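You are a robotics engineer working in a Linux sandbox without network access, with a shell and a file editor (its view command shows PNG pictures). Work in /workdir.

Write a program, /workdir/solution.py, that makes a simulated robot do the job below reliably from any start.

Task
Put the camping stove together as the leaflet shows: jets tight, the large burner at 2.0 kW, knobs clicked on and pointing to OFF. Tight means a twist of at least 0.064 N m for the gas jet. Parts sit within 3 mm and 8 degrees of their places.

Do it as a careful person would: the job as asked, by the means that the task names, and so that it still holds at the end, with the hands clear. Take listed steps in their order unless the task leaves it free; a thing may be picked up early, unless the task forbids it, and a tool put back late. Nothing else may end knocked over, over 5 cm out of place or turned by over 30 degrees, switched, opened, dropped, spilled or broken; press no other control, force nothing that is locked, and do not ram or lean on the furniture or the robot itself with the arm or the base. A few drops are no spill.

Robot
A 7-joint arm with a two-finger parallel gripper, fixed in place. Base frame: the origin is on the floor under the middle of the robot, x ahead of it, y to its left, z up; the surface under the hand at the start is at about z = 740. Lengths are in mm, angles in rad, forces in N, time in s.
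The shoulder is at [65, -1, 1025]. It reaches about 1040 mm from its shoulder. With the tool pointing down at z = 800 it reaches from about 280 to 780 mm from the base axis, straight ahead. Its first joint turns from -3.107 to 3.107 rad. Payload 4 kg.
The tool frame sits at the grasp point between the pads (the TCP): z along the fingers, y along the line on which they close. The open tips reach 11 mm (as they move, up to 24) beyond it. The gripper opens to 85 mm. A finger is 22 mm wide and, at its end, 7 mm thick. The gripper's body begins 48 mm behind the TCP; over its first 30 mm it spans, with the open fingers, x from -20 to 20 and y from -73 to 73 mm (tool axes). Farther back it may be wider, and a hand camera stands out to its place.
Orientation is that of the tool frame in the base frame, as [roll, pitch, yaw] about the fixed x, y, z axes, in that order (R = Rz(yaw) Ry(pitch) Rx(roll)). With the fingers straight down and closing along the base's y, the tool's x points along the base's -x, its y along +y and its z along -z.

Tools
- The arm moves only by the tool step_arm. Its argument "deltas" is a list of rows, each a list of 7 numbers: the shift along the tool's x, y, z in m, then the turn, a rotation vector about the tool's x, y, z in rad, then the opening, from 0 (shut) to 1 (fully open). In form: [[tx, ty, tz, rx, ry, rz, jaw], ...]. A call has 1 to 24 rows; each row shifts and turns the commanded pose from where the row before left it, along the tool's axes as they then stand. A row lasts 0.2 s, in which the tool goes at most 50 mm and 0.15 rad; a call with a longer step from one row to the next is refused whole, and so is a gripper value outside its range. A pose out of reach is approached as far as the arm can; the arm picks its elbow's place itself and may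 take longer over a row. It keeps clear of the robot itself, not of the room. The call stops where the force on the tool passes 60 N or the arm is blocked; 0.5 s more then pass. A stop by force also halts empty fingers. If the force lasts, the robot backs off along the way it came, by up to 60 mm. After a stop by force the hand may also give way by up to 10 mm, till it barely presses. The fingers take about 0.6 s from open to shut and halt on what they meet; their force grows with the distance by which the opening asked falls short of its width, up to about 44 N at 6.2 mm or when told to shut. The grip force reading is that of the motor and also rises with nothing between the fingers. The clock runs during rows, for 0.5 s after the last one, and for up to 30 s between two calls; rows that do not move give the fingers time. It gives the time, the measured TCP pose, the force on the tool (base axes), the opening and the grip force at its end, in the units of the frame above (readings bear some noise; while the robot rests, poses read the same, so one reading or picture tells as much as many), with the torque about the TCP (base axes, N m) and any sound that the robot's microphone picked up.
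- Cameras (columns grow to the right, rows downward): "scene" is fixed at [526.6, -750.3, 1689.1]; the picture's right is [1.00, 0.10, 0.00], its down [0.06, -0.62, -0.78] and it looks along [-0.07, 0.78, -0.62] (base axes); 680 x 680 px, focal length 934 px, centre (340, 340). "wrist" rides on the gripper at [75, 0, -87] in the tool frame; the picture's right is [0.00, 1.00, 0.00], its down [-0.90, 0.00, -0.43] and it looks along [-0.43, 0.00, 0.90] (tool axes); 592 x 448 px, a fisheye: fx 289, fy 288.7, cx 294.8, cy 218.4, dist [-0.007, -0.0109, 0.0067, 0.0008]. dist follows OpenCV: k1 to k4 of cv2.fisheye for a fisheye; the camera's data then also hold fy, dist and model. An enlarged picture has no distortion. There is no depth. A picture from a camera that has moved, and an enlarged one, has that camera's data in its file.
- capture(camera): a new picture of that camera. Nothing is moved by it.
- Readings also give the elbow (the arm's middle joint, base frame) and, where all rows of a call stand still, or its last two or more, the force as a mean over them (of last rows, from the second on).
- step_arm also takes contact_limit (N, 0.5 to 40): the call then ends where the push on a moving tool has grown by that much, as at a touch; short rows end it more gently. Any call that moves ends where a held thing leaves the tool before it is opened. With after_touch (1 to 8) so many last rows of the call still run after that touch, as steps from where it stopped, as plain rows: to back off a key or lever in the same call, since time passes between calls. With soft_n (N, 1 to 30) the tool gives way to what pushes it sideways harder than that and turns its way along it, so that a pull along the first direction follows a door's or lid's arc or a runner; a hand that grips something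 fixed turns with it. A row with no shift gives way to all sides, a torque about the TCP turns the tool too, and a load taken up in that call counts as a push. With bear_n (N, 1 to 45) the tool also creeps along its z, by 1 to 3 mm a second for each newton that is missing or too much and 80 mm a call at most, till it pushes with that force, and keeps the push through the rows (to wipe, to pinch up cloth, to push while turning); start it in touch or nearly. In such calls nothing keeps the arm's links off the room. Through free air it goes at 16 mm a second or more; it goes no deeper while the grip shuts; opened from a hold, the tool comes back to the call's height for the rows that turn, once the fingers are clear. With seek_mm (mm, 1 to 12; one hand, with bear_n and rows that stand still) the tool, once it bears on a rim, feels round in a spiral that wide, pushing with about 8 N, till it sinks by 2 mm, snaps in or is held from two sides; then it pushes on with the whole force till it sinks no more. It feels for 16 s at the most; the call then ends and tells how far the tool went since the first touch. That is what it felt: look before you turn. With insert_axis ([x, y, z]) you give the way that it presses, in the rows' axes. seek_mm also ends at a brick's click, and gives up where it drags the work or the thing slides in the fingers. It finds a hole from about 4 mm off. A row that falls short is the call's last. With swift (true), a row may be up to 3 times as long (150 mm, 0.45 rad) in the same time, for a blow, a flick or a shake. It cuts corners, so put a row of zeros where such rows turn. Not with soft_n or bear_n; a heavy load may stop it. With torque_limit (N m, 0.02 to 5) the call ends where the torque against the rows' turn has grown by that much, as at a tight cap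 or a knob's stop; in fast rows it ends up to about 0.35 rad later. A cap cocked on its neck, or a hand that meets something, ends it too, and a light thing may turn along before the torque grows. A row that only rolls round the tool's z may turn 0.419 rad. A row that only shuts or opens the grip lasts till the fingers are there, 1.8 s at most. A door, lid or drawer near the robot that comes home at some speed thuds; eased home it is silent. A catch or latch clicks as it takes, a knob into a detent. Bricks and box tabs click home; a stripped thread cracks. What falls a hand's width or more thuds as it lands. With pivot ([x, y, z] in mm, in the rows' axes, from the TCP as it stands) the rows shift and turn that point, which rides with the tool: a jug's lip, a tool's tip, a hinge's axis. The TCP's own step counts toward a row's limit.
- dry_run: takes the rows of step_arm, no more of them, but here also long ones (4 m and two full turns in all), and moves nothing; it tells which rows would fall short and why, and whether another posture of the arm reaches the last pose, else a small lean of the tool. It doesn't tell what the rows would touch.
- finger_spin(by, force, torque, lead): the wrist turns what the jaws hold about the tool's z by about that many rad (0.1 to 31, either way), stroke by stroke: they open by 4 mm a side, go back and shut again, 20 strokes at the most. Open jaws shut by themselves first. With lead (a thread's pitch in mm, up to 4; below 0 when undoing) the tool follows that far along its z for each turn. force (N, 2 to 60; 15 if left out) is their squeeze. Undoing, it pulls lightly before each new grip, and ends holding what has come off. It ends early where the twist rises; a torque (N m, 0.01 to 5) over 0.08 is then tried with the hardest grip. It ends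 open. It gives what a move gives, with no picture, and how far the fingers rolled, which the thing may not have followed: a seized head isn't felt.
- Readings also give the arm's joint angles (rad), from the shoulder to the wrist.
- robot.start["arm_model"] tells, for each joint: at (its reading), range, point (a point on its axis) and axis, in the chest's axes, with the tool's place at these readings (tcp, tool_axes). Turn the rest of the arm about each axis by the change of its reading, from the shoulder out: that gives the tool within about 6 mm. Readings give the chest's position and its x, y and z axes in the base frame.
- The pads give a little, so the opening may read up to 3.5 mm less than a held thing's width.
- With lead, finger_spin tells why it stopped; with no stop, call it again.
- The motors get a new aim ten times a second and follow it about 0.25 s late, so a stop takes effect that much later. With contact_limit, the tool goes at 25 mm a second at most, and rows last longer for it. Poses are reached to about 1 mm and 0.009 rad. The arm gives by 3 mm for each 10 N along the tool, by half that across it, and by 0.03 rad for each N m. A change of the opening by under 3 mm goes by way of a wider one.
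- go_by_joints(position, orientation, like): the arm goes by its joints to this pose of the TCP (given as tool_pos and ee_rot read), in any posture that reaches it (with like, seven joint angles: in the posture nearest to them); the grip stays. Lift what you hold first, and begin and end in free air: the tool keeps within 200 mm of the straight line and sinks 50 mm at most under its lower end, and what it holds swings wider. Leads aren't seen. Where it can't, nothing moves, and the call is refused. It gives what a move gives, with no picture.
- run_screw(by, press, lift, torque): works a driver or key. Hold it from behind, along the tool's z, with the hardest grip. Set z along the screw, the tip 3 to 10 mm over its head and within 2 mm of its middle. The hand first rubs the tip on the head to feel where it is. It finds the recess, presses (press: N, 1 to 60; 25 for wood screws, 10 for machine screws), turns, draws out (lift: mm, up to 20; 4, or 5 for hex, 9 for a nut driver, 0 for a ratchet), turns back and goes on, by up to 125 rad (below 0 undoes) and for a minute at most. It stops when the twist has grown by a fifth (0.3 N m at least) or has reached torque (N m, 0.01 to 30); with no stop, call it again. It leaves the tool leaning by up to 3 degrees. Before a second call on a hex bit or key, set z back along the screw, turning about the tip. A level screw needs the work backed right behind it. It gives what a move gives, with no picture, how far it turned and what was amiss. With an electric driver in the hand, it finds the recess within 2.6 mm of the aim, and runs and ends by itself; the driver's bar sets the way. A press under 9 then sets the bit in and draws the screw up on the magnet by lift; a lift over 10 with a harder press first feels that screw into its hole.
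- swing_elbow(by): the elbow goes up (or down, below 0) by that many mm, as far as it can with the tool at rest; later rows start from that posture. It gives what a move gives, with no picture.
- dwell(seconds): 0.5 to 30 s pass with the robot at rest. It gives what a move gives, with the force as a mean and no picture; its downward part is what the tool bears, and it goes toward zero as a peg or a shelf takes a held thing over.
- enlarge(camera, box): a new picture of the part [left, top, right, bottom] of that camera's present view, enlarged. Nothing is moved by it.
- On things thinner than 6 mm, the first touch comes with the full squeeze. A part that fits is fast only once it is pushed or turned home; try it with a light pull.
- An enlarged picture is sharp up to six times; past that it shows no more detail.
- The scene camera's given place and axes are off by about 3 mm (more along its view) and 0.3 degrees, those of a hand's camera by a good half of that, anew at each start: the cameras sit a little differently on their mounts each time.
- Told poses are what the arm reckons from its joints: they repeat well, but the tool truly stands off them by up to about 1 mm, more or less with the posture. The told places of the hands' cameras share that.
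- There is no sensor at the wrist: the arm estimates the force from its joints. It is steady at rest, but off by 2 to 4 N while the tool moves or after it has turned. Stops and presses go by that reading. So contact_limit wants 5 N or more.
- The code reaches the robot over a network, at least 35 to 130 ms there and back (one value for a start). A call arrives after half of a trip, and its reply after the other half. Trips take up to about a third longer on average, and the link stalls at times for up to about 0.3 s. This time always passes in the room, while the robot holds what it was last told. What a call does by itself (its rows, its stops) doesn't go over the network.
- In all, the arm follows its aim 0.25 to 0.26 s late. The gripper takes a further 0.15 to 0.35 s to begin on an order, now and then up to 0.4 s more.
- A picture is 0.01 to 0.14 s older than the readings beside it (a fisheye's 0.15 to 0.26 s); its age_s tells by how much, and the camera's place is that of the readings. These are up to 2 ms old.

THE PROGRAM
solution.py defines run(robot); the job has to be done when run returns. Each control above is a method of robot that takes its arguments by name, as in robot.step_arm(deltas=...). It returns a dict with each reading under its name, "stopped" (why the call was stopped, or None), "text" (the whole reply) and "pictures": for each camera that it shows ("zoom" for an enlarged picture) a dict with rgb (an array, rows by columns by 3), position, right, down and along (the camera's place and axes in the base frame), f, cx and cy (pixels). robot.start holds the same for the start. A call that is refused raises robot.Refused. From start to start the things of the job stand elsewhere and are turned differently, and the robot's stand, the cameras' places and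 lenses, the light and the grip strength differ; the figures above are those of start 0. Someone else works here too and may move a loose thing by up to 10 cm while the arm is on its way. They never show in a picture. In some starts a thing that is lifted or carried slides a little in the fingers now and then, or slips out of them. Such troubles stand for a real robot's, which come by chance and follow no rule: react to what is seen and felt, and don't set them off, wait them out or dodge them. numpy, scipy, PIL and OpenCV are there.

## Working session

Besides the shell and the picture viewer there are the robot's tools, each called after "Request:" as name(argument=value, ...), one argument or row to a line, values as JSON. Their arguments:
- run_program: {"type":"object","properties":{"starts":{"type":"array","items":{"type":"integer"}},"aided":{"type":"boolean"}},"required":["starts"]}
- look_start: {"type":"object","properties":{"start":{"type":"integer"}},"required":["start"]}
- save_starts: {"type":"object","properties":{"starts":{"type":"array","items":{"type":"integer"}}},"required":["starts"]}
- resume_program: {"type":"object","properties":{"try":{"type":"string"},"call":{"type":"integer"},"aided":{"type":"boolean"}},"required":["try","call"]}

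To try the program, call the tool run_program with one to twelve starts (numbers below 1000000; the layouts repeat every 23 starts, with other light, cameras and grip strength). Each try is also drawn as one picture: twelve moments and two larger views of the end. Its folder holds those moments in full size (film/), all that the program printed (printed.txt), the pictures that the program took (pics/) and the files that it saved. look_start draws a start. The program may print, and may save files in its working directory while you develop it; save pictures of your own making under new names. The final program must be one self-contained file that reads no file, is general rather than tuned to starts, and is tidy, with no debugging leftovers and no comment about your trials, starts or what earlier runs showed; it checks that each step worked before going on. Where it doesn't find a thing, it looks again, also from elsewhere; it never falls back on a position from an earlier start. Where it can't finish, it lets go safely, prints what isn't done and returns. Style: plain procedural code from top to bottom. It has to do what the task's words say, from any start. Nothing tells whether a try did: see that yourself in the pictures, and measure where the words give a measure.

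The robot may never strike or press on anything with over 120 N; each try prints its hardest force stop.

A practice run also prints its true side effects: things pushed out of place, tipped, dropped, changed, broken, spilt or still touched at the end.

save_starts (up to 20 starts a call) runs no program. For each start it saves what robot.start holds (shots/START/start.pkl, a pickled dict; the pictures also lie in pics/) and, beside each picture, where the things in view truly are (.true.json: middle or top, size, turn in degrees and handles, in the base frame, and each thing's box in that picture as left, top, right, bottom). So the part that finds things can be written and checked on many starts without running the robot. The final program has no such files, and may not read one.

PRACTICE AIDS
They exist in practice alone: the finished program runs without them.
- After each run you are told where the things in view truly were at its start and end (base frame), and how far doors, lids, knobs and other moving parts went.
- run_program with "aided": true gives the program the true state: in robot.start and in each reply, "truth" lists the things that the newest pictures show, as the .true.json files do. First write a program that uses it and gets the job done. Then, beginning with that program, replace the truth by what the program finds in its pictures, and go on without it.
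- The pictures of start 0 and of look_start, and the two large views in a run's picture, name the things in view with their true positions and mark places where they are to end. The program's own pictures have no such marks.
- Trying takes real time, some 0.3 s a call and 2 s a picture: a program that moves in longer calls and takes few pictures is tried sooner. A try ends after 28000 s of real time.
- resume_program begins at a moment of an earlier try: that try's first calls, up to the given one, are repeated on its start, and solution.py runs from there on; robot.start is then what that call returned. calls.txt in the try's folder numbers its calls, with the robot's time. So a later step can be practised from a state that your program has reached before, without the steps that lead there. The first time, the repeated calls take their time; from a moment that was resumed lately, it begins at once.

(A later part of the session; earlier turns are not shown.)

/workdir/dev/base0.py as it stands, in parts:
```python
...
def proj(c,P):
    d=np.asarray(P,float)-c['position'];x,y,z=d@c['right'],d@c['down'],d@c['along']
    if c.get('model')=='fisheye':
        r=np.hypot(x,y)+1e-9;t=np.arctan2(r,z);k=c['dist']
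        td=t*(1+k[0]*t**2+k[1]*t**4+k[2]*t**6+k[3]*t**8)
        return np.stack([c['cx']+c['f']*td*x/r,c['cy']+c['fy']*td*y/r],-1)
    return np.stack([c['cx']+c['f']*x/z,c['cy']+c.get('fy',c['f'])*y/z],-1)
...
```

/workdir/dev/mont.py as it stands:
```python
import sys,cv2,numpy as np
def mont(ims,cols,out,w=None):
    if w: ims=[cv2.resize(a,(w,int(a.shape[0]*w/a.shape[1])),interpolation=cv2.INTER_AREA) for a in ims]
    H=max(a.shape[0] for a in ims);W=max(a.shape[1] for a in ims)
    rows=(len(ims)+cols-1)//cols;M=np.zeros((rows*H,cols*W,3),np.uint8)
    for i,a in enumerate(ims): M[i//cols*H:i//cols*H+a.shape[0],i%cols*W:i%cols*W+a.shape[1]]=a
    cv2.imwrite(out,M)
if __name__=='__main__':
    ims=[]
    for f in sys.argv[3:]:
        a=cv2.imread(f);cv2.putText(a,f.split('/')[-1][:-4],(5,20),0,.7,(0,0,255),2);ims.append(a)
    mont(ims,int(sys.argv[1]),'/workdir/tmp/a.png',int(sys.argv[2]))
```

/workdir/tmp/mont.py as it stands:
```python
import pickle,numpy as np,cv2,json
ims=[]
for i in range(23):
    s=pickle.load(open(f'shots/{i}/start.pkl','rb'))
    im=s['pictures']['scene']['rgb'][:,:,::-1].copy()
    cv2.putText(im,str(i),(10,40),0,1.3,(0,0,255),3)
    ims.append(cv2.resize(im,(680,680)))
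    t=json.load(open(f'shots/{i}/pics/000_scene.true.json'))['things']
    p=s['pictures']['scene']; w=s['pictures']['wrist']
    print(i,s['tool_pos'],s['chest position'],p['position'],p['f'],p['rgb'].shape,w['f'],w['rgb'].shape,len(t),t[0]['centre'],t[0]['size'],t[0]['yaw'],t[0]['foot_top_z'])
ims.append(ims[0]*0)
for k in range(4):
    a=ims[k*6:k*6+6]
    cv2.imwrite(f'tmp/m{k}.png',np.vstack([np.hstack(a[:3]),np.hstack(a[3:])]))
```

View /workdir/tmp/a.png

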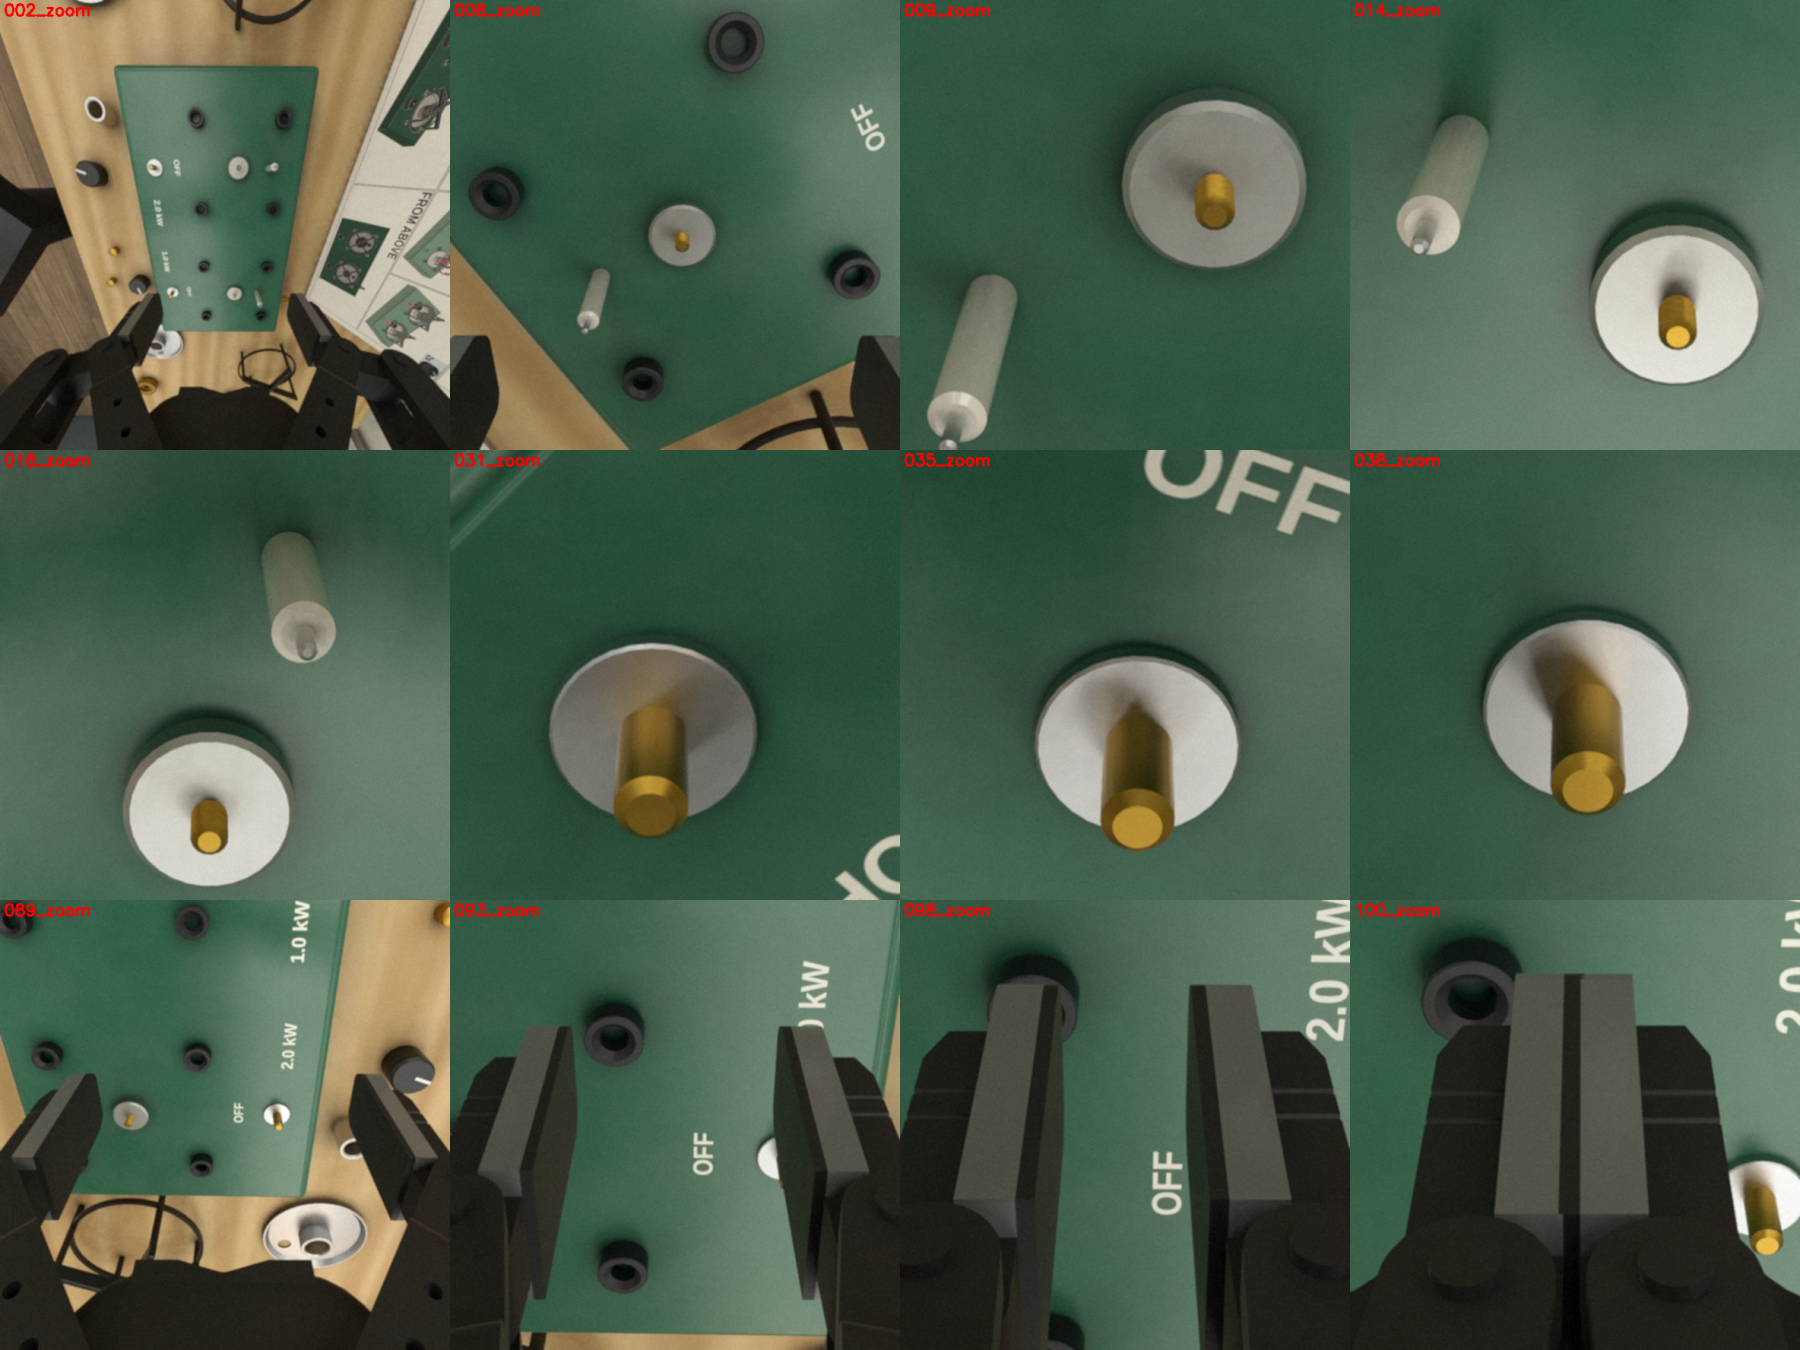

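```bash
cd /workdir
cat > dev/geo.py <<'E'
import numpy as np,cv2,pickle
from scipy.spatial.transform import Rotation as Rot
from scipy.optimize import least_squares
from scipy.ndimage import map_coordinates
np.set_printoptions(suppress=True,precision=2,linewidth=170)
def proj(c,P):
    d=np.asarray(P,float)-c['position'];x,y,z=d@c['right'],d@c['down'],d@c['along']
    return np.stack([c['cx']+c['f']*x/z-.5,c['cy']+c['f']*y/z-.5],-1)
def ray(c,u,v):
    d=c['along']+c['right']*(u+.5-c['cx'])/c['f']+c['down']*(v+.5-c['cy'])/c['f'];return d/np.linalg.norm(d)
def tri(obs):
    A=0;b=0
    for c,u,v in obs:
        d=ray(c,u,v);M=np.eye(3)-np.outer(d,d);A=A+M;b=b+M@c['position']
    P=np.linalg.solve(A,b);return P,[proj(c,P)-[u,v] for c,u,v in obs]
def fix(c,e):
    R=c['R'];D=R@Rot.from_rotvec(np.array(e[3:6])/1000).as_matrix()@R.T
    return dict(c,position=c['position']+R@e[:3],right=D@c['right'],down=D@c['down'],along=D@c['along'])
def circ(x,y,z,r,a): return np.stack([x+r*np.cos(a),y+r*np.sin(a),z+0*a],-1)
def edges(c,x,y,z,r,w,n=72,sign=0):
    if 'sm' not in c: c['sm']=cv2.GaussianBlur(np.sqrt(c['rgb'].astype(np.float32))*16,(0,0),1)
    a=np.arange(n)*2*np.pi/n;p=proj(c,circ(x,y,z,r,a));t=proj(c,circ(x,y,z,r,a+1e-3))-p
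    N=np.stack([t[:,1],-t[:,0]],-1);N/=np.linalg.norm(N,axis=1)[:,None];N*=np.sign(((p-p.mean(0))*N).sum(1))[:,None]
    k=c['f']/np.linalg.norm(c['position']-[x,y,z]);s=np.arange(-w*k-1,w*k+1,.25)
    q=(p[:,None]+s[None,:,None]*N[:,None]).astype(np.float32)
    v=cv2.remap(c['sm'],q[...,0],q[...,1],cv2.INTER_CUBIC);d=v[:,4:]-v[:,:-4]
    g=np.linalg.norm(d,axis=2) if np.isscalar(sign) else d@np.array(sign,float)
    i=g.argmax(1);ok=(q.min((1,2))>2)&(q.max((1,2))<589)&(i>0)&(i<g.shape[1]-1)&(g.max(1)>3)
    return a[ok],(p+s[i+2][:,None]*N)[ok],N[ok],k
def ortho(c,x,y,z,h,n=500,psi=0):
    X,Y=np.meshgrid(np.linspace(-h,h,n),np.linspace(h,-h,n));cs,sn=np.cos(psi),np.sin(psi)
    uv=proj(c,np.dstack([x+cs*X-sn*Y,y+sn*X+cs*Y,X*0+z])).astype(np.float32)
    return cv2.remap(c['rgb'][:,:,::-1],uv[...,0],uv[...,1],cv2.INTER_CUBIC)
E
cat > tmp/g1.py <<'E'
import sys;sys.path.insert(0,'dev')
from geo import *
from mont import mont
L=pickle.load(open('runs/006_start0/log.pkl','rb'))
k=592/450
o=lambda i,u,v:(L[i],(u%450)*k,(v%450)*k)
print('stud top',tri([o(3,1215,216),o(5,1677,336),o(7,209,842)]))
print('boss top',tri([o(3,1214,183),o(5,1677,308),o(7,209,813)]))
print('ign top',tri([o(3,948,445),o(5,1419,246),o(7,307,653)]))
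print('ign shoulder',tri([o(3,957,417),o(5,1428,225),o(7,303,632)]))
print('spindle top',tri([o(12,650,815),o(13,1137,827),o(14,1587,790)]))
print('washer top',tri([o(12,653,734),o(13,1137,745),o(14,1586,710)]))
mont([ortho(L[i],390,450,792,200,800,np.radians(-44))[130:670] for i in (0,1)],2,'tmp/a.png')
E
python3 tmp/g1.py
```

```text
stud top (array([338.19, 522.65, 811.38]), [array([1.93, 1.63]), array([1.58, 0.9 ]), array([ 2.3 , -2.05])])
boss top (array([338.1 , 522.38, 802.09]), [array([3.7 , 3.77]), array([ 2.46, -1.31]), array([ 2.62, -1.84])])
ign top (array([363.1 , 547.92, 834.48]), [array([3.48, 2.68]), array([2.92, 0.71]), array([ 4.29, -3.31])])
ign shoulder (array([363.08, 548.06, 828.18]), [array([2.87, 1.35]), array([0.87, 0.52]), array([ 3.34, -1.72])])
spindle top (array([268.99, 451.62, 810.46]), [array([11.69, -2.34]), array([9.52, 2.55]), array([ 7.99, -0.14])])
washer top (array([269.03, 451.66, 798.  ]), [array([10.32, -2.4 ]), array([9.32, 1.94]), array([7.28, 0.5 ])])
```

View /workdir/tmp/a.png

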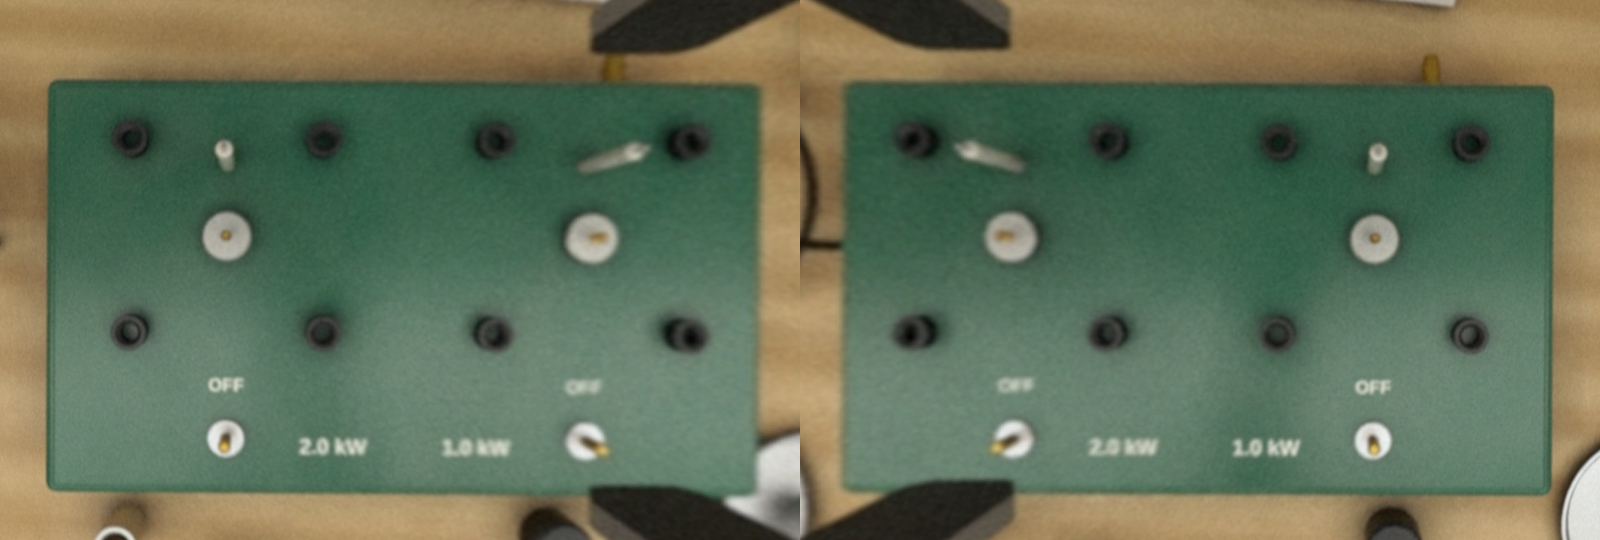

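```bash
cd /workdir; cat > tmp/g2.py <<'E'
import sys;sys.path.insert(0,'dev')
from geo import *
from mont import mont
L=pickle.load(open('runs/006_start0/log.pkl','rb'))[:15]
names='X Y yaw ex ey ez rx ry rz bx bz br g gz gr ky wz wr sz sr'.split()
x0=np.array([401.2,461,np.radians(-44.3),0,1,0,0,0,0,88,802,11.6,47,804,8.2,99,798,9,810.5,2.])
def feats(x):
    p=dict(zip(names,x));F=[]
    for s in (-1,1):
        b=s*p['bx']
        F.append((b,0,p['bz'],p['br'],[-1,0,0]))
        F.append((b,-p['ky'],p['wz'],p['wr'],[-1,0,0]))
        for i in (-1,1):
            for j in (-1,1): F.append((b+i*p['g'],j*p['g'],p['gz'],p['gr'],[-1.5,2,-.5]))
    c,s=np.cos(p['yaw']),np.sin(p['yaw'])
    return [(p['X']+c*a-s*b,p['Y']+s*a+c*b,z,r,sg) for a,b,z,r,sg in F]
x=x0.copy()
for w in (1.5,1,.7,.7):
    E=[(i,j,*edges(fix(c,x[3:9]),*f[:4],w,sign=f[4] if j%6>1 else [-2.5,2.5,0])) for i,c in enumerate(L) for j,f in enumerate(feats(x))]
    E=[e for e in E if len(e[2])>30]
    def res(x,split=False):
        F=feats(x);C=[fix(c,x[3:9]) for c in L]
        r=[((proj(C[i],circ(*F[j][:4],a))-q)*N).sum(1)/k for i,j,a,q,N,k in E]
        return r if split else np.concatenate(r+[x[3:6]*.1,x[6:9]*.1])
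    x=least_squares(res,x,loss='soft_l1',f_scale=.15).x
    print({n:round(float(v),2) for n,v in zip(names,x)},np.median(abs(res(x))))
for e,r in zip(E,res(x,1)):
    A=np.stack([np.cos(e[2]),np.sin(e[2]),e[2]*0+1],1)
    if e[1]%6<2:print(e[0],e[1],len(r),np.linalg.lstsq(A,r,rcond=None)[0],end=' | ')
F=feats(x);ims=[]
for i,j in [(2,2),(2,4),(4,2),(4,3),(6,5),(6,3),(3,0),(5,0),(7,0),(12,1),(13,1),(0,0)]:
    im=ortho(fix(L[i],x[3:9]),*F[j][:3],15,301)
    for r in (5,10):
        for a in range(0,360,15): cv2.circle(im,(int(round(150+r*10*np.cos(np.radians(a)))),int(round(150+r*10*np.sin(np.radians(a))))),1,(0,0,255),-1)
    ims.append(im)
mont(ims,6,'tmp/a.png')
E
python3 tmp/g2.py
```

```text
{'X': 401.22, 'Y': 461.03, 'yaw': -0.77, 'ex': 0.89, 'ey': 0.54, 'ez': -0.54, 'rx': 2.18, 'ry': 0.56, 'rz': -2.45, 'bx': 87.93, 'bz': 800.52, 'br': 12.09, 'g': 46.72, 'gz': 803.17, 'gr': 8.43, 'ky': 98.98, 'wz': 797.29, 'wr': 9.24, 'sz': 810.5, 'sr': 2.0} 0.18199162563208288
{'X': 401.16, 'Y': 461.1, 'yaw': -0.77, 'ex': 0.66, 'ey': 0.89, 'ez': 1.3, 'rx': 4.47, 'ry': 2.0, 'rz': -2.69, 'bx': 87.82, 'bz': 798.5, 'br': 12.15, 'g': 46.68, 'gz': 801.14, 'gr': 8.47, 'ky': 98.92, 'wz': 795.38, 'wr': 9.32, 'sz': 810.5, 'sr': 2.0} 0.20262759918151715
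{'X': 401.13, 'Y': 461.13, 'yaw': -0.77, 'ex': 0.58, 'ey': 0.91, 'ez': 1.1, 'rx': 4.66, 'ry': 2.38, 'rz': -2.78, 'bx': 87.77, 'bz': 798.72, 'br': 12.16, 'g': 46.67, 'gz': 801.35, 'gr': 8.47, 'ky': 98.91, 'wz': 795.62, 'wr': 9.33, 'sz': 810.5, 'sr': 2.0} 0.1998708058412555
{'X': 401.13, 'Y': 461.14, 'yaw': -0.77, 'ex': 0.5, 'ey': 0.89, 'ez': 0.34, 'rx': 4.6, 'ry': 2.73, 'rz': -3.0, 'bx': 87.76, 'bz': 799.51, 'br': 12.16, 'g': 46.65, 'gz': 802.13, 'gr': 8.47, 'ky': 98.91, 'wz': 796.42, 'wr': 9.33, 'sz': 810.5, 'sr': 2.0} 0.19644054074419331
0 0 68 [-0.12 -0.05 -0.4 ] | 0 1 69 [-0.04  0.02 -0.22] | 0 6 45 [-0.16 -0.05 -0.55] | 0 7 55 [-0.08  0.34 -0.18] | 1 0 45 [ 0.18  0.14 -0.53] | 1 1 57 [-0.06  0.21 -0.51] | 1 6 64 [ 0.03  0.12 -0.37] | 1 7 64 [-0.21 -0.13 -0.22] | 2 0 72 [ 0.12 -0.02 -0.06] | 3 0 72 [ 0.13 -0.08  0.06] | 4 0 72 [-0.03  0.08  0.15] | 5 0 61 [-0.09 -0.    0.28] | 6 0 71 [ 0.07 -0.15  0.08] | 6 1 39 [ 0.   -0.16  0.16] | 7 0 68 [ 0.07 -0.1   0.18] | 8 0 72 [ 0.06 -0.05  0.13] | 9 0 68 [ 0.06 -0.09  0.23] | 10 0 72 [-0.09  0.1  -0.07] | 11 0 72 [-0.21  0.1   0.07] | 12 1 69 [0.05 0.04 0.17] | 13 1 63 [ 0.2  -0.26  0.21] | 14 1 68 [ 0.29 -0.06  0.25] | 
```

View /workdir/tmp/a.png

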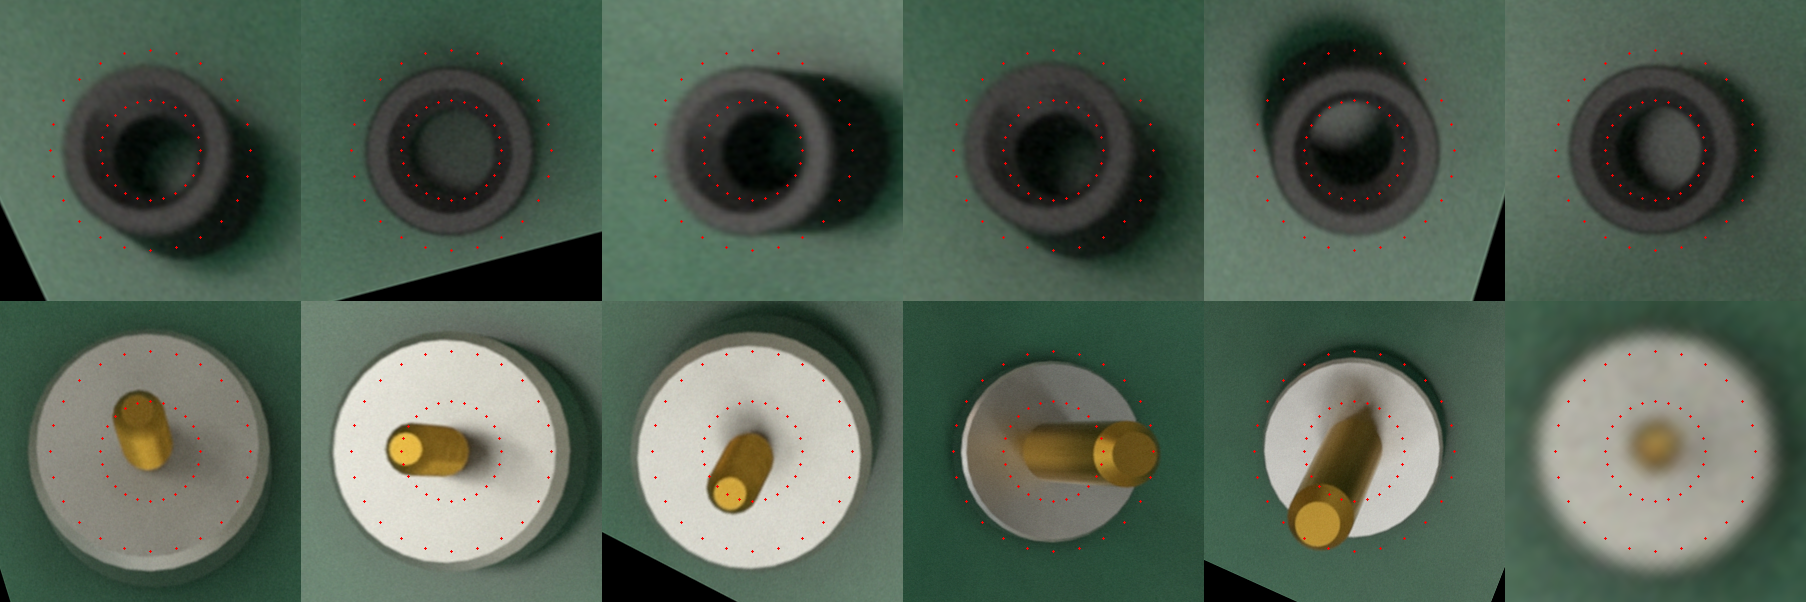

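```bash
cd /workdir
cat > tmp/reach.py <<'E'
import json,numpy as np
np.set_printoptions(suppress=True,precision=0,linewidth=170)
for i in range(23):
    t=json.load(open(f'shots/{i}/pics/000_scene.true.json'))['things']
    c=np.array(t[0]['centre']);a=np.radians(t[0]['yaw']);R=np.array([[np.cos(a),-np.sin(a)],[np.sin(a),np.cos(a)]])
    d=lambda p,z:np.hypot(np.hypot(p[0]-60,p[1]),z+309.5-1024.8)
    s='%2d burners %4.0f %4.0f |'%(i,d(c[:2]+R@[-88,16],832),d(c[:2]+R@[88,16],832))
    for o in t[1:15]:
        v=d(o['centre'],o['foot_top_z'][1]+10)
        if v>715:s+=' %s %.0f'%(o['name'].replace('burner ',''),v)
    gaps=sorted((np.hypot(*(np.array(a_['centre'][:2])-b['centre'][:2]))-a_['size'][0]/2-b['size'][0]/2,a_['name'][-5:],b['name'][-5:]) for k,a_ in enumerate(t[1:15]) for b in t[k+2:15])
    sg=sorted((np.linalg.norm(np.maximum(abs((np.array(o['centre'][:2])-c[:2])@R-[0,-9])-[180,107],0))-o['size'][0]/2,o['name'][-5:]) for o in t[1:15])
    print(s,'| gap %.0f %s %s'%gaps[0],'| stove %.0f %s'%sg[0])
E
python3 tmp/reach.py
cat > dev/base1.py <<'E'
import numpy as np, cv2, time, pickle
from scipy.spatial.transform import Rotation as Rot
np.set_printoptions(suppress=True,precision=1,linewidth=170)
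S={}
def note(r):
    if 'tool_pos' in r:
        S['r']=r; S['p']=np.array(r['tool_pos'],float); S['R']=Rot.from_euler('xyz',r['ee_rot']).as_matrix()
        S['cp']=S['p']+np.clip(S.get('cp',S['p'])-S['p'],-.6,.6)
        S['cR']=Rot.from_rotvec(np.clip(Rot.from_matrix(S.get('cR',S['R'])@S['R'].T).as_rotvec(),-.005,.005)).as_matrix()@S['R']
    return r
def down(psi,tilt=0):
    c,s=np.cos(psi),np.sin(psi)
    return np.array([[c,s,0],[s,-c,0],[0,0,-1.]])@Rot.from_rotvec([0,tilt,0]).as_matrix()
def psi_now(): return np.arctan2(S['cR'][0,1],-S['cR'][1,1])
def wrap(a): return (a+np.pi)%(2*np.pi)-np.pi
def az(p): return np.arctan2(p[1],p[0]-60)
def tip(w): return 24.5-57.15*(1-np.sqrt(1-((w/2-5.2)/57.15)**2))
def follow(robot,poses,**kw):
    for i in range(0,len(poses),24):
        rows=[]
        for q,Q in poses[i:i+24]:
            p,R=S['cp'],S['cR']
            rows.append([float(x) for x in [*(R.T@(q-p)/1000),*Rot.from_matrix(R.T@Q).as_rotvec(),S['jaw']]]);S['cp'],S['cR']=q,Q
        r=note(robot.step_arm(deltas=rows,**kw))
        if r['stopped']: print('STOP',r['stopped']);break
    return r
def move(robot,p,psi=None,tilt=0,jaw=None,step=40,**kw):
    if jaw is not None: S['jaw']=jaw
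    p=np.array(p,float);p0=S['cp'];a0=psi_now()
    if psi is None: psi=a0
    j7=S['r']['joint angles'][6]
    rel0=j7+wrap(a0-az(p0)-j7)
    turn=wrap(psi-az(p))+az(p)-az(p0)-rel0
    E=Rot.from_matrix(down(a0,tilt).T@S['cR']).as_rotvec()
    n=int(max(1,np.ceil(np.linalg.norm(p-p0)/step),np.ceil((abs(turn)+np.linalg.norm(E))/0.13)))
    return follow(robot,[(p0+(p-p0)*t,down(a0+turn*t,tilt)@Rot.from_rotvec(E*(1-t)).as_matrix()) for t in np.arange(1,n+1)/n],**kw)
def still(robot,n=2,jaw=None,**kw):
    if jaw is not None: S['jaw']=jaw
    return note(robot.step_arm(deltas=[[0,0,0,0,0,0,S['jaw']]]*n,**kw))
STD={'stopped','text','clock','tool_pos','ee_rot','wrist_force','ft_torque','opening','gripper_force','joint angles','elbow',"joints allow a turn about the tool's z of",'chest position','chest axes','truth','pictures'}
def show(tag,r=None):
    r=r or S['r']
    print(tag,'t',r['clock'],r['tool_pos'],r['ee_rot'],'F',r['wrist_force'],'Tz',r['ft_torque'][2],'o',r['opening'],r['gripper_force'],[l for l in r['text'].split('\n') if l.split(':')[0] not in STD])
def proj(c,P):
    d=np.asarray(P,float)-c['position'];x,y,z=d@c['right'],d@c['down'],d@c['along']
    if c.get('model')=='fisheye':
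        r=np.hypot(x,y)+1e-9;t=np.arctan2(r,z);k=c['dist']
        td=t*(1+k[0]*t**2+k[1]*t**4+k[2]*t**6+k[3]*t**8)
        return np.stack([c['cx']+c['f']*td*x/r,c['cy']+c['fy']*td*y/r],-1)
    return np.stack([c['cx']+c['f']*x/z,c['cy']+c.get('fy',c['f'])*y/z],-1)
def init(robot,jaw=1.0):
    S['jaw']=jaw
    if 'tool_pos' in robot.start: note(robot.start)
    else: note(robot.dwell(seconds=.5))
    P=robot.start['pictures']
    c=P['wrist'] if 'wrist' in P else robot.capture(camera='wrist')['pictures']['wrist'];R=S['R']
    S['cam']=dict(c,position=R.T@(c['position']-S['p']),right=R.T@c['right'],down=R.T@c['down'],along=R.T@c['along'])
    S['scene']=P['scene'] if 'scene' in P else robot.capture(camera='scene')['pictures']['scene']
    S['log']=[]
def zoom(robot,P,rad,tag=''):
    c=S['cam'];Q=S['R'].T@(np.array(P)-S['p']);u,v=proj(c,Q)
    w=h=max(48,c['f']*rad/np.linalg.norm(Q-c['position']))
    r=robot.enlarge(camera='wrist',box=[max(0,u-w),max(0,v-h),min(592,u+w),min(448,v+h)])
    z=r['pictures']['zoom'];S['log'].append(dict(z,tag=tag,p=S['p'],R=S['R'],truth=r.get('truth')))
    return r
def szoom(robot,P,h=56):
    u,v=proj(S['scene'],P);r=robot.enlarge(camera='scene',box=[max(0,u-h),max(0,v-h),min(680,u+h),min(680,v+h)])
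    S['log'].append(dict(r['pictures']['zoom'],tag='scene',p=S['p'],R=S['R']));return r
def tr(r,name): print('   truth',[(o['centre'],o['yaw'],o['tilt']) for o in r['truth'] if name in o['name']])
def W(x,y,z,X=401.15,Y=461.1,a=-.77): return np.array([X+x*np.cos(a)-y*np.sin(a),Y+x*np.sin(a)+y*np.cos(a),z])
def done():
    pickle.dump(S['log'],open('log.pkl','wb'));print(' '*2500)
E
sed -i 's/round(float(v),2)/round(float(v),4)/' tmp/g2.py; python3 tmp/g2.py | sed -n 4p | cut -c1-80
cat dev/base1.py - > solution.py <<'E'
def run(robot):
    init(robot)
    psi=-.77+np.pi/2
    move(robot,[250,330,900],psi,jaw=0);move(robot,[250,330,775]);still(robot);show('above')
    move(robot,[250,330,755],step=1,contact_limit=5);show('table');still(robot);show('table')
    move(robot,[281,285,800],jaw=.45);still(robot);szoom(robot,S['p']+[0,0,70],80)
    move(robot,[281,285,740+2.5+tip(14)],step=15);show('at');still(robot,1,jaw=0);show('grip')
    move(robot,[281,285,870]);show('lift')
    move(robot,W(-88,0,870));move(robot,W(-88,0,845));still(robot);show('hover')
    tr(zoom(robot,W(-88,0,812),20,'held'),'jet')
    move(robot,W(-88,0,825),step=1,contact_limit=5);show('touch');still(robot);show('touch')
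    tr(zoom(robot,W(-88,0,812),20,'held'),'jet')
    for k in range(4):
        t=time.time();r=note(robot.finger_spin(by=6.28 if k==0 else 25,lead=0.8,torque=0.08));show('spin');print(time.time()-t,[k for k in r if k not in STD])
        tr(zoom(robot,W(-88,0,812),20,'held'),'jet')
        if r['stopped']:break
    move(robot,W(-88,0,870));still(robot);tr(zoom(robot,W(-88,0,808),20,'after'),'jet')
    done()
E
```

```text
 0 burners  603  581 | large cap 766 small crown 733 | gap 29 s jet  knob | stove 29  tube
 1 burners  635  623 | pan support 750 pan support 824 | gap 33 r cap crown | stove 21 s jet
 2 burners  688  649 | large cap 783 pan support 901 small cap 741 | gap 34  tray pport | stove 32  tray
 3 burners  648  626 | large cap 796 pan support 747 pan support 800 | gap 37  tube  knob | stove 19  knob
 4 burners  662  623 | large cap 724 pan support 812 | gap 25  tray s jet | stove 32 pport
 5 burners  682  671 | large cap 812 pan support 846 small crown 742 pan support 745 | gap 37  tube s jet | stove 19 s jet
 6 burners  661  637 | pan support 815 pan support 817 | gap 35  tube s jet | stove 30  knob
 7 burners  612  586 | large cap 786 pan support 722 | gap 38 s jet  knob | stove 30 s jet
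 8 burners  602  565 | large cap 780 pan support 805 | gap 25 s jet s jet | stove 30 pport
 9 burners  643  613 | large cap 806 pan support 864 | gap 32  tube s jet | stove 25 s jet
10 burners  635  623 | large cap 792 pan support 840 small cap 717 | gap 25  tube s jet | stove 21  knob
11 burners  742  719 | pan support 863 mixing tube 722 small crown 842 pan support 870 | gap 21 s jet s jet | stove 30  tray
12 burners  715  690 | large cap 856 pan support 736 small crown 800 pan support 807 | gap 41  tray  tube | stove 24  knob
13 burners  600  572 | large cap 767 pan support 722 | gap 31  tube s jet | stove 19 pport
14 burners  628  613 | large cap 766 pan support 752 small crown 849 pan support 837 | gap 31  tube s jet | stove 22 s jet
15 burners  662  641 | pan support 750 small crown 854 pan support 749 | gap 28  tube  knob | stove 28 r cap
16 burners  657  630 | large cap 765 pan support 800 pan support 736 | gap 44  tube s jet | stove 33 s jet
17 burners  682  671 | large crown 720 large cap 770 pan support 828 small crown 716 pan support 843 | gap 35 r cap crown | stove 44  tube
18 burners  630  620 | pan support 750 small crown 757 pan support 752 | gap 22  tube r cap | stove 24 s jet
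19 burners  646  620 | large cap 820 pan support 810 drip tray 727 pan support 775 | gap 27 crown r cap | stove 28 s jet
20 burners  641  605 | large cap 771 pan support 798 pan support 739 | gap 30  tray  knob | stove 36 pport
21 burners  724  691 | large cap 807 pan support 845 pan support 785 | gap 29  tube s jet | stove 28  tube
22 burners  628  600 | large cap 716 pan support 888 pan support 788 | gap 35  tube s jet | stove 23 s jet
{'X': 401.1267, 'Y': 461.1446, 'yaw': -0.772, 'ex': 0.499, 'ey': 0.8857, 'ez': 0
```

Request:
run_program(
  starts=[0],
  aided=true,
)

```text
start 0: the program ran to its end; ended at 128 s after 25 calls; force stops 0; side effects: none; picture: runs/007_start0/film.png
truly, at the start (base frame, mm): stove body middle [390.0, 450.0, 786.0], turned -44.0 degrees; drip tray middle [74.0, 555.0, 749.0], turned -12.0 degrees; mixing tube middle [-86.0, 620.0, 753.0], turned -157.0 degrees; large burner crown middle [543.0, 12.0, 748.0], turned 48.0 degrees; large burner cap middle [-45.0, 757.0, 748.0], turned -75.0 degrees; pan support middle [210.0, 681.0, 775.0], turned -25.0 degrees; drip tray middle [468.0, 161.0, 749.0], turned -137.0 degrees; mixing tube middle [172.0, 443.0, 753.0], turned -9.0 degrees; small burner crown middle [76.0, 731.0, 748.0], turned 161.0 degrees; small burner cap middle [735.0, 132.0, 748.0], turned -120.0 degrees; pan support middle [690.0, 292.0, 775.0], turned -118.0 degrees; gas jet middle [281.0, 285.0, 747.0], turned -87.0 degrees; control knob middle [197.0, 369.0, 750.0], turned 116.0 degrees; gas jet middle [310.0, 227.0, 747.0], turned -103.0 degrees; control knob middle [350.0, 262.0, 750.0], turned -118.0 degrees
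truly, at the end (base frame, mm): stove body middle [390.0, 450.0, 786.0], turned -44.0 degrees; drip tray middle [74.0, 555.0, 749.0], turned -12.0 degrees; mixing tube middle [-86.0, 620.0, 753.0], turned -157.0 degrees; large burner crown middle [543.0, 12.0, 748.0], turned 48.0 degrees; large burner cap middle [-45.0, 757.0, 748.0], turned -75.0 degrees; pan support middle [210.0, 681.0, 775.0], turned -25.0 degrees; drip tray middle [468.0, 161.0, 749.0], turned -137.0 degrees; mixing tube middle [172.0, 443.0, 753.0], turned -9.0 degrees; small burner crown middle [76.0, 731.0, 748.0], turned 161.0 degrees; small burner cap middle [735.0, 132.0, 748.0], turned -120.0 degrees; pan support middle [690.0, 292.0, 775.0], turned -118.0 degrees; gas jet middle [336.0, 521.0, 807.0], turned 106.0 degrees; control knob middle [197.0, 369.0, 750.0], turned 116.0 degrees; gas jet middle [310.0, 227.0, 747.0], turned -103.0 degrees; control knob middle [350.0, 262.0, 750.0], turned -118.0 degrees; leaflet middle [538.0, 689.0, 873.0], turned -51.0 degrees
```

```bash
cd /workdir; d=$(ls -d runs/* | tail -1); sed 's/  */ /g' $d/printed.txt; python3 dev/mont.py 3 500 $(ls $d/pics/*zoom.png)
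```

```text
above t 6.7 [249.6, 330.1, 775.2] [3.141, 0.002, 0.803] F [-2.3, -1.3, -2.7] Tz 0.0 o 0.0 35.3 ['mean force: [-2.17, -1.26, -2.87]']
STOP stopped in row 14: the force on the tool changed by as much as was asked; the commanded pose now lies on the row's line, as far along as the tool got
table t 10.1 [250.0, 329.5, 764.3] [3.141, 0.002, 0.803] F [-0.7, -0.6, 1.5] Tz 0.04 o 0.0 35.4 ["stopped in row 14: the force on the tool changed by as much as was asked; the commanded pose now lies on the row's line, as far along as the tool got"]
table t 11.1 [250.1, 329.6, 764.3] [3.141, 0.002, 0.803] F [-0.6, -0.5, 1.3] Tz 0.04 o 0.0 35.1 ['mean force: [-0.65, -0.52, 1.33]']
at t 14.3 [280.4, 285.0, 767.2] [-3.141, 0.004, 0.804] F [0.4, 0.9, 1.9] Tz 0.07 o 38.0 0.0 []
grip t 15.5 [280.5, 285.1, 767.4] [-3.141, 0.004, 0.804] F [0.1, 0.9, 1.8] Tz 0.05 o 13.7 44.3 ['mean force: [0.08, 0.93, 1.8]']
lift t 16.6 [281.0, 284.6, 870.1] [-3.141, 0.002, 0.803] F [1.2, 0.8, 0.3] Tz -0.02 o 13.7 44.2 []
hover t 20.5 [337.6, 522.8, 845.4] [-3.14, 0.0, 0.803] F [0.6, 0.4, -0.3] Tz -0.04 o 13.7 43.5 ['mean force: [0.7, 0.27, -0.23]']
 truth [([337.0, 523.0, 825.0], -87.0, 0), ([310.0, 227.0, 747.0], -103.0, 0)]
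STOP stopped in row 14: the force on the tool changed by as much as was asked; the commanded pose now lies on the row's line, as far along as the tool got
touch t 23.9 [337.6, 522.6, 835.6] [-3.14, 0.0, 0.803] F [-0.3, -0.1, 2.3] Tz 0.05 o 13.7 43.2 ["stopped in row 14: the force on the tool changed by as much as was asked; the commanded pose now lies on the row's line, as far along as the tool got"]
touch t 24.9 [337.7, 522.8, 835.6] [-3.14, 0.0, 0.803] F [-0.4, 0.2, 1.8] Tz 0.04 o 13.7 44.0 ['mean force: [-0.34, 0.09, 1.99]']
 truth [([338.0, 523.0, 815.0], -87.0, 0), ([310.0, 227.0, 747.0], -103.0, 0)]
spin t 56.7 [337.3, 521.5, 835.0] [-3.14, 0.0, 0.808] F [-0.2, 0.4, -0.3] Tz -0.01 o 21.6 0.0 ['mean force: [-0.26, 0.61, -0.59]', 'fingers rolled: 6.283', 'strokes: 4']
31.72821569442749 ['mean force', 'fingers rolled', 'strokes']
 truth [([337.0, 521.0, 809.0], -88.0, 0), ([310.0, 227.0, 747.0], -103.0, 0)]
spin t 125.7 [337.2, 521.5, 833.2] [-3.141, 0.021, -1.029] F [-0.9, -0.5, -0.2] Tz -0.04 o 21.2 0.1 ['mean force: [-0.89, -0.4, -0.04]', 'fingers rolled: 14.87', 'strokes: 7']
81.05883979797363 ['mean force', 'fingers rolled', 'strokes']
 truth [([336.0, 521.0, 807.0], 106.0, 0), ([310.0, 227.0, 747.0], -103.0, 0)]
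 truth [([336.0, 521.0, 807.0], 106.0, 0), ([310.0, 227.0, 747.0], -103.0, 0)]
 
```

View /workdir/tmp/a.png

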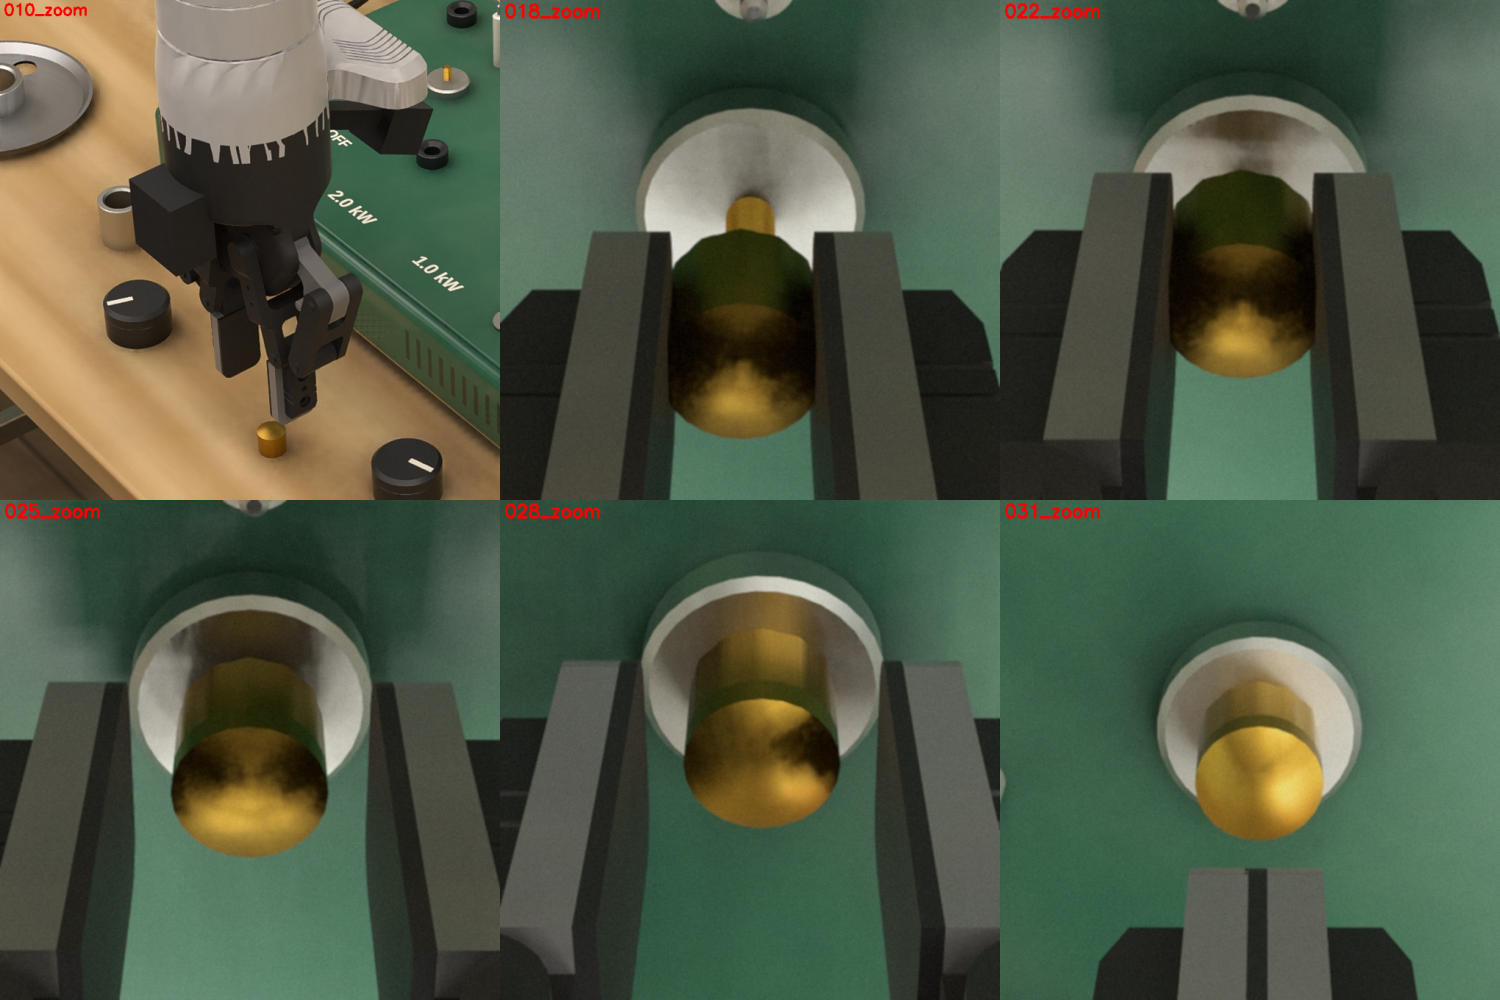

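```bash
cd /workdir; tail -6 runs/007_start0/calls.txt
sed -i "s/STD={'stopped',/STD={/; s/a=-.77)/a=-.772)/" dev/base1.py
cat dev/base1.py - > solution.py <<'E'
def run(robot):
    init(robot,.25)
    out=-.772+np.pi/2
    move(robot,W(-88,0,870),out,jaw=.3);move(robot,W(-88,0,828),step=15)
    r=note(robot.finger_spin(by=2,lead=0.8,torque=0.08));show('spin');tr(r,'jet')
    r=note(robot.finger_spin(by=2,lead=0.8,torque=0.12));show('spin');tr(r,'jet')
    S['jaw']=.3;move(robot,W(-88,0,900))
    off=np.array([1.3,1.0])
    def do(name,xy,psi,w,ztip,seat,rad,target,tilt=0,opsi=out,shift=0,up=20,press=0):
        xy=np.array(xy)+off
        def tcp(xy,z,psi): 
            R=down(psi,tilt);return np.array([xy[0],xy[1],z])-tip(w)*R[:,2]+shift*down(psi)[:,0]
        move(robot,tcp(xy,870 if tilt==0 else 800,psi),psi,tilt,jaw=min(1,(w+20)/85))
        move(robot,tcp(xy,ztip+45,psi),psi,tilt);still(robot,1);zoom(robot,[*xy,ztip+5],rad,name+' table')
        move(robot,tcp(xy,ztip,psi),psi,tilt,step=15);show(name+' at');still(robot,1,jaw=0);show('grip')
        tr(zoom(robot,[*xy,ztip+3],rad,name+' gripped'),name)
        move(robot,tcp(xy,ztip+50,psi),psi,tilt);move(robot,tcp(xy*.9,ztip+135,psi),psi,tilt)
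        z=seat+ztip-740
        move(robot,tcp(target,ztip+135,opsi),opsi,tilt);move(robot,tcp(target,z+up,opsi),opsi,tilt,step=20);still(robot);show('hover')
        tr(zoom(robot,[*target[:2],z+up],rad*1.3,name+' hover'),name)
        print('expect',tcp(target,z,opsi))
        r=move(robot,tcp(target,z-8,opsi),opsi,tilt,step=2,contact_limit=7);still(robot);show('touch');tr(r,name)
        if press:
            r=still(robot,10,bear_n=press);show('press');tr(r,name)
        r=still(robot,1,jaw=min(1,(w+12)/85));show('open');move(robot,S['cp']+[0,0,50],opsi,tilt);still(robot,1)
        tr(zoom(robot,[*target[:2],z],rad*1.3,name+' placed'),name)
        move(robot,[*S['cp'][:2],930],opsi,tilt)
    b=W(-88,0,0)
    do('tray',[74,555],np.radians(78),31,746,794,62,b,up=45)
    do('tube',[172,443],out,23,755,800,22,b,up=22)
    do('large burner crown',[543,12],0,52,743,820,35,b)
    do('large burner cap',[-45,757],az([-45,757]),56,744,828,36,b,tilt=.25)
    szoom(robot,W(-88,0,820))
    do('support',[210,681],np.radians(65),30,797,794,90,b,up=30)
    do('knob',[197,369],np.radians(206),34,745,797,25,W(-88,-99,0),press=25)
    szoom(robot,W(-88,-50,820))
    done()
E
```

```text
20 56.7 s enlarge
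21 125.7 s finger_spin
22 125.8 s enlarge
23 127.1 s step_arm
24 128.0 s step_arm
25 128.1 s enlarge
```

Request:
resume_program(
  try="007_start0",
  call=24,
  aided=true,
)

```text
start 0: the program ran to its end; ended at 303 s after 130 calls; force stops 0; side effects: none; picture: runs/008_start0/film.png
truly, at the start (base frame, mm): stove body middle [390.0, 450.0, 786.0], turned -44.0 degrees; drip tray middle [74.0, 555.0, 749.0], turned -12.0 degrees; mixing tube middle [-86.0, 620.0, 753.0], turned -157.0 degrees; large burner crown middle [543.0, 12.0, 748.0], turned 48.0 degrees; large burner cap middle [-45.0, 757.0, 748.0], turned -75.0 degrees; pan support middle [210.0, 681.0, 775.0], turned -25.0 degrees; drip tray middle [468.0, 161.0, 749.0], turned -137.0 degrees; mixing tube middle [172.0, 443.0, 753.0], turned -9.0 degrees; small burner crown middle [76.0, 731.0, 748.0], turned 161.0 degrees; small burner cap middle [735.0, 132.0, 748.0], turned -120.0 degrees; pan support middle [690.0, 292.0, 775.0], turned -118.0 degrees; gas jet middle [281.0, 285.0, 747.0], turned -87.0 degrees; control knob middle [197.0, 369.0, 750.0], turned 116.0 degrees; gas jet middle [310.0, 227.0, 747.0], turned -103.0 degrees; control knob middle [350.0, 262.0, 750.0], turned -118.0 degrees
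truly, at the end (base frame, mm): stove body middle [390.0, 450.0, 786.0], turned -44.0 degrees; drip tray middle [337.0, 522.0, 803.0], turned -45.0 degrees; mixing tube middle [-86.0, 620.0, 753.0], turned -157.0 degrees; large burner crown middle [337.0, 522.0, 828.0], turned 95.0 degrees; large burner cap middle [337.0, 522.0, 838.0], turned -124.0 degrees; pan support middle [336.0, 521.0, 829.0], turned -44.0 degrees; drip tray middle [468.0, 161.0, 749.0], turned -137.0 degrees; mixing tube middle [337.0, 522.0, 813.0], turned -9.0 degrees; small burner crown middle [76.0, 731.0, 748.0], turned 161.0 degrees; small burner cap middle [735.0, 132.0, 748.0], turned -120.0 degrees; pan support middle [690.0, 292.0, 775.0], turned -118.0 degrees; control knob middle [270.0, 454.0, 812.0], turned -43.0 degrees; gas jet middle [310.0, 227.0, 747.0], turned -103.0 degrees; control knob middle [350.0, 262.0, 750.0], turned -118.0 degrees; leaflet middle [538.0, 689.0, 873.0], turned -51.0 degrees
```

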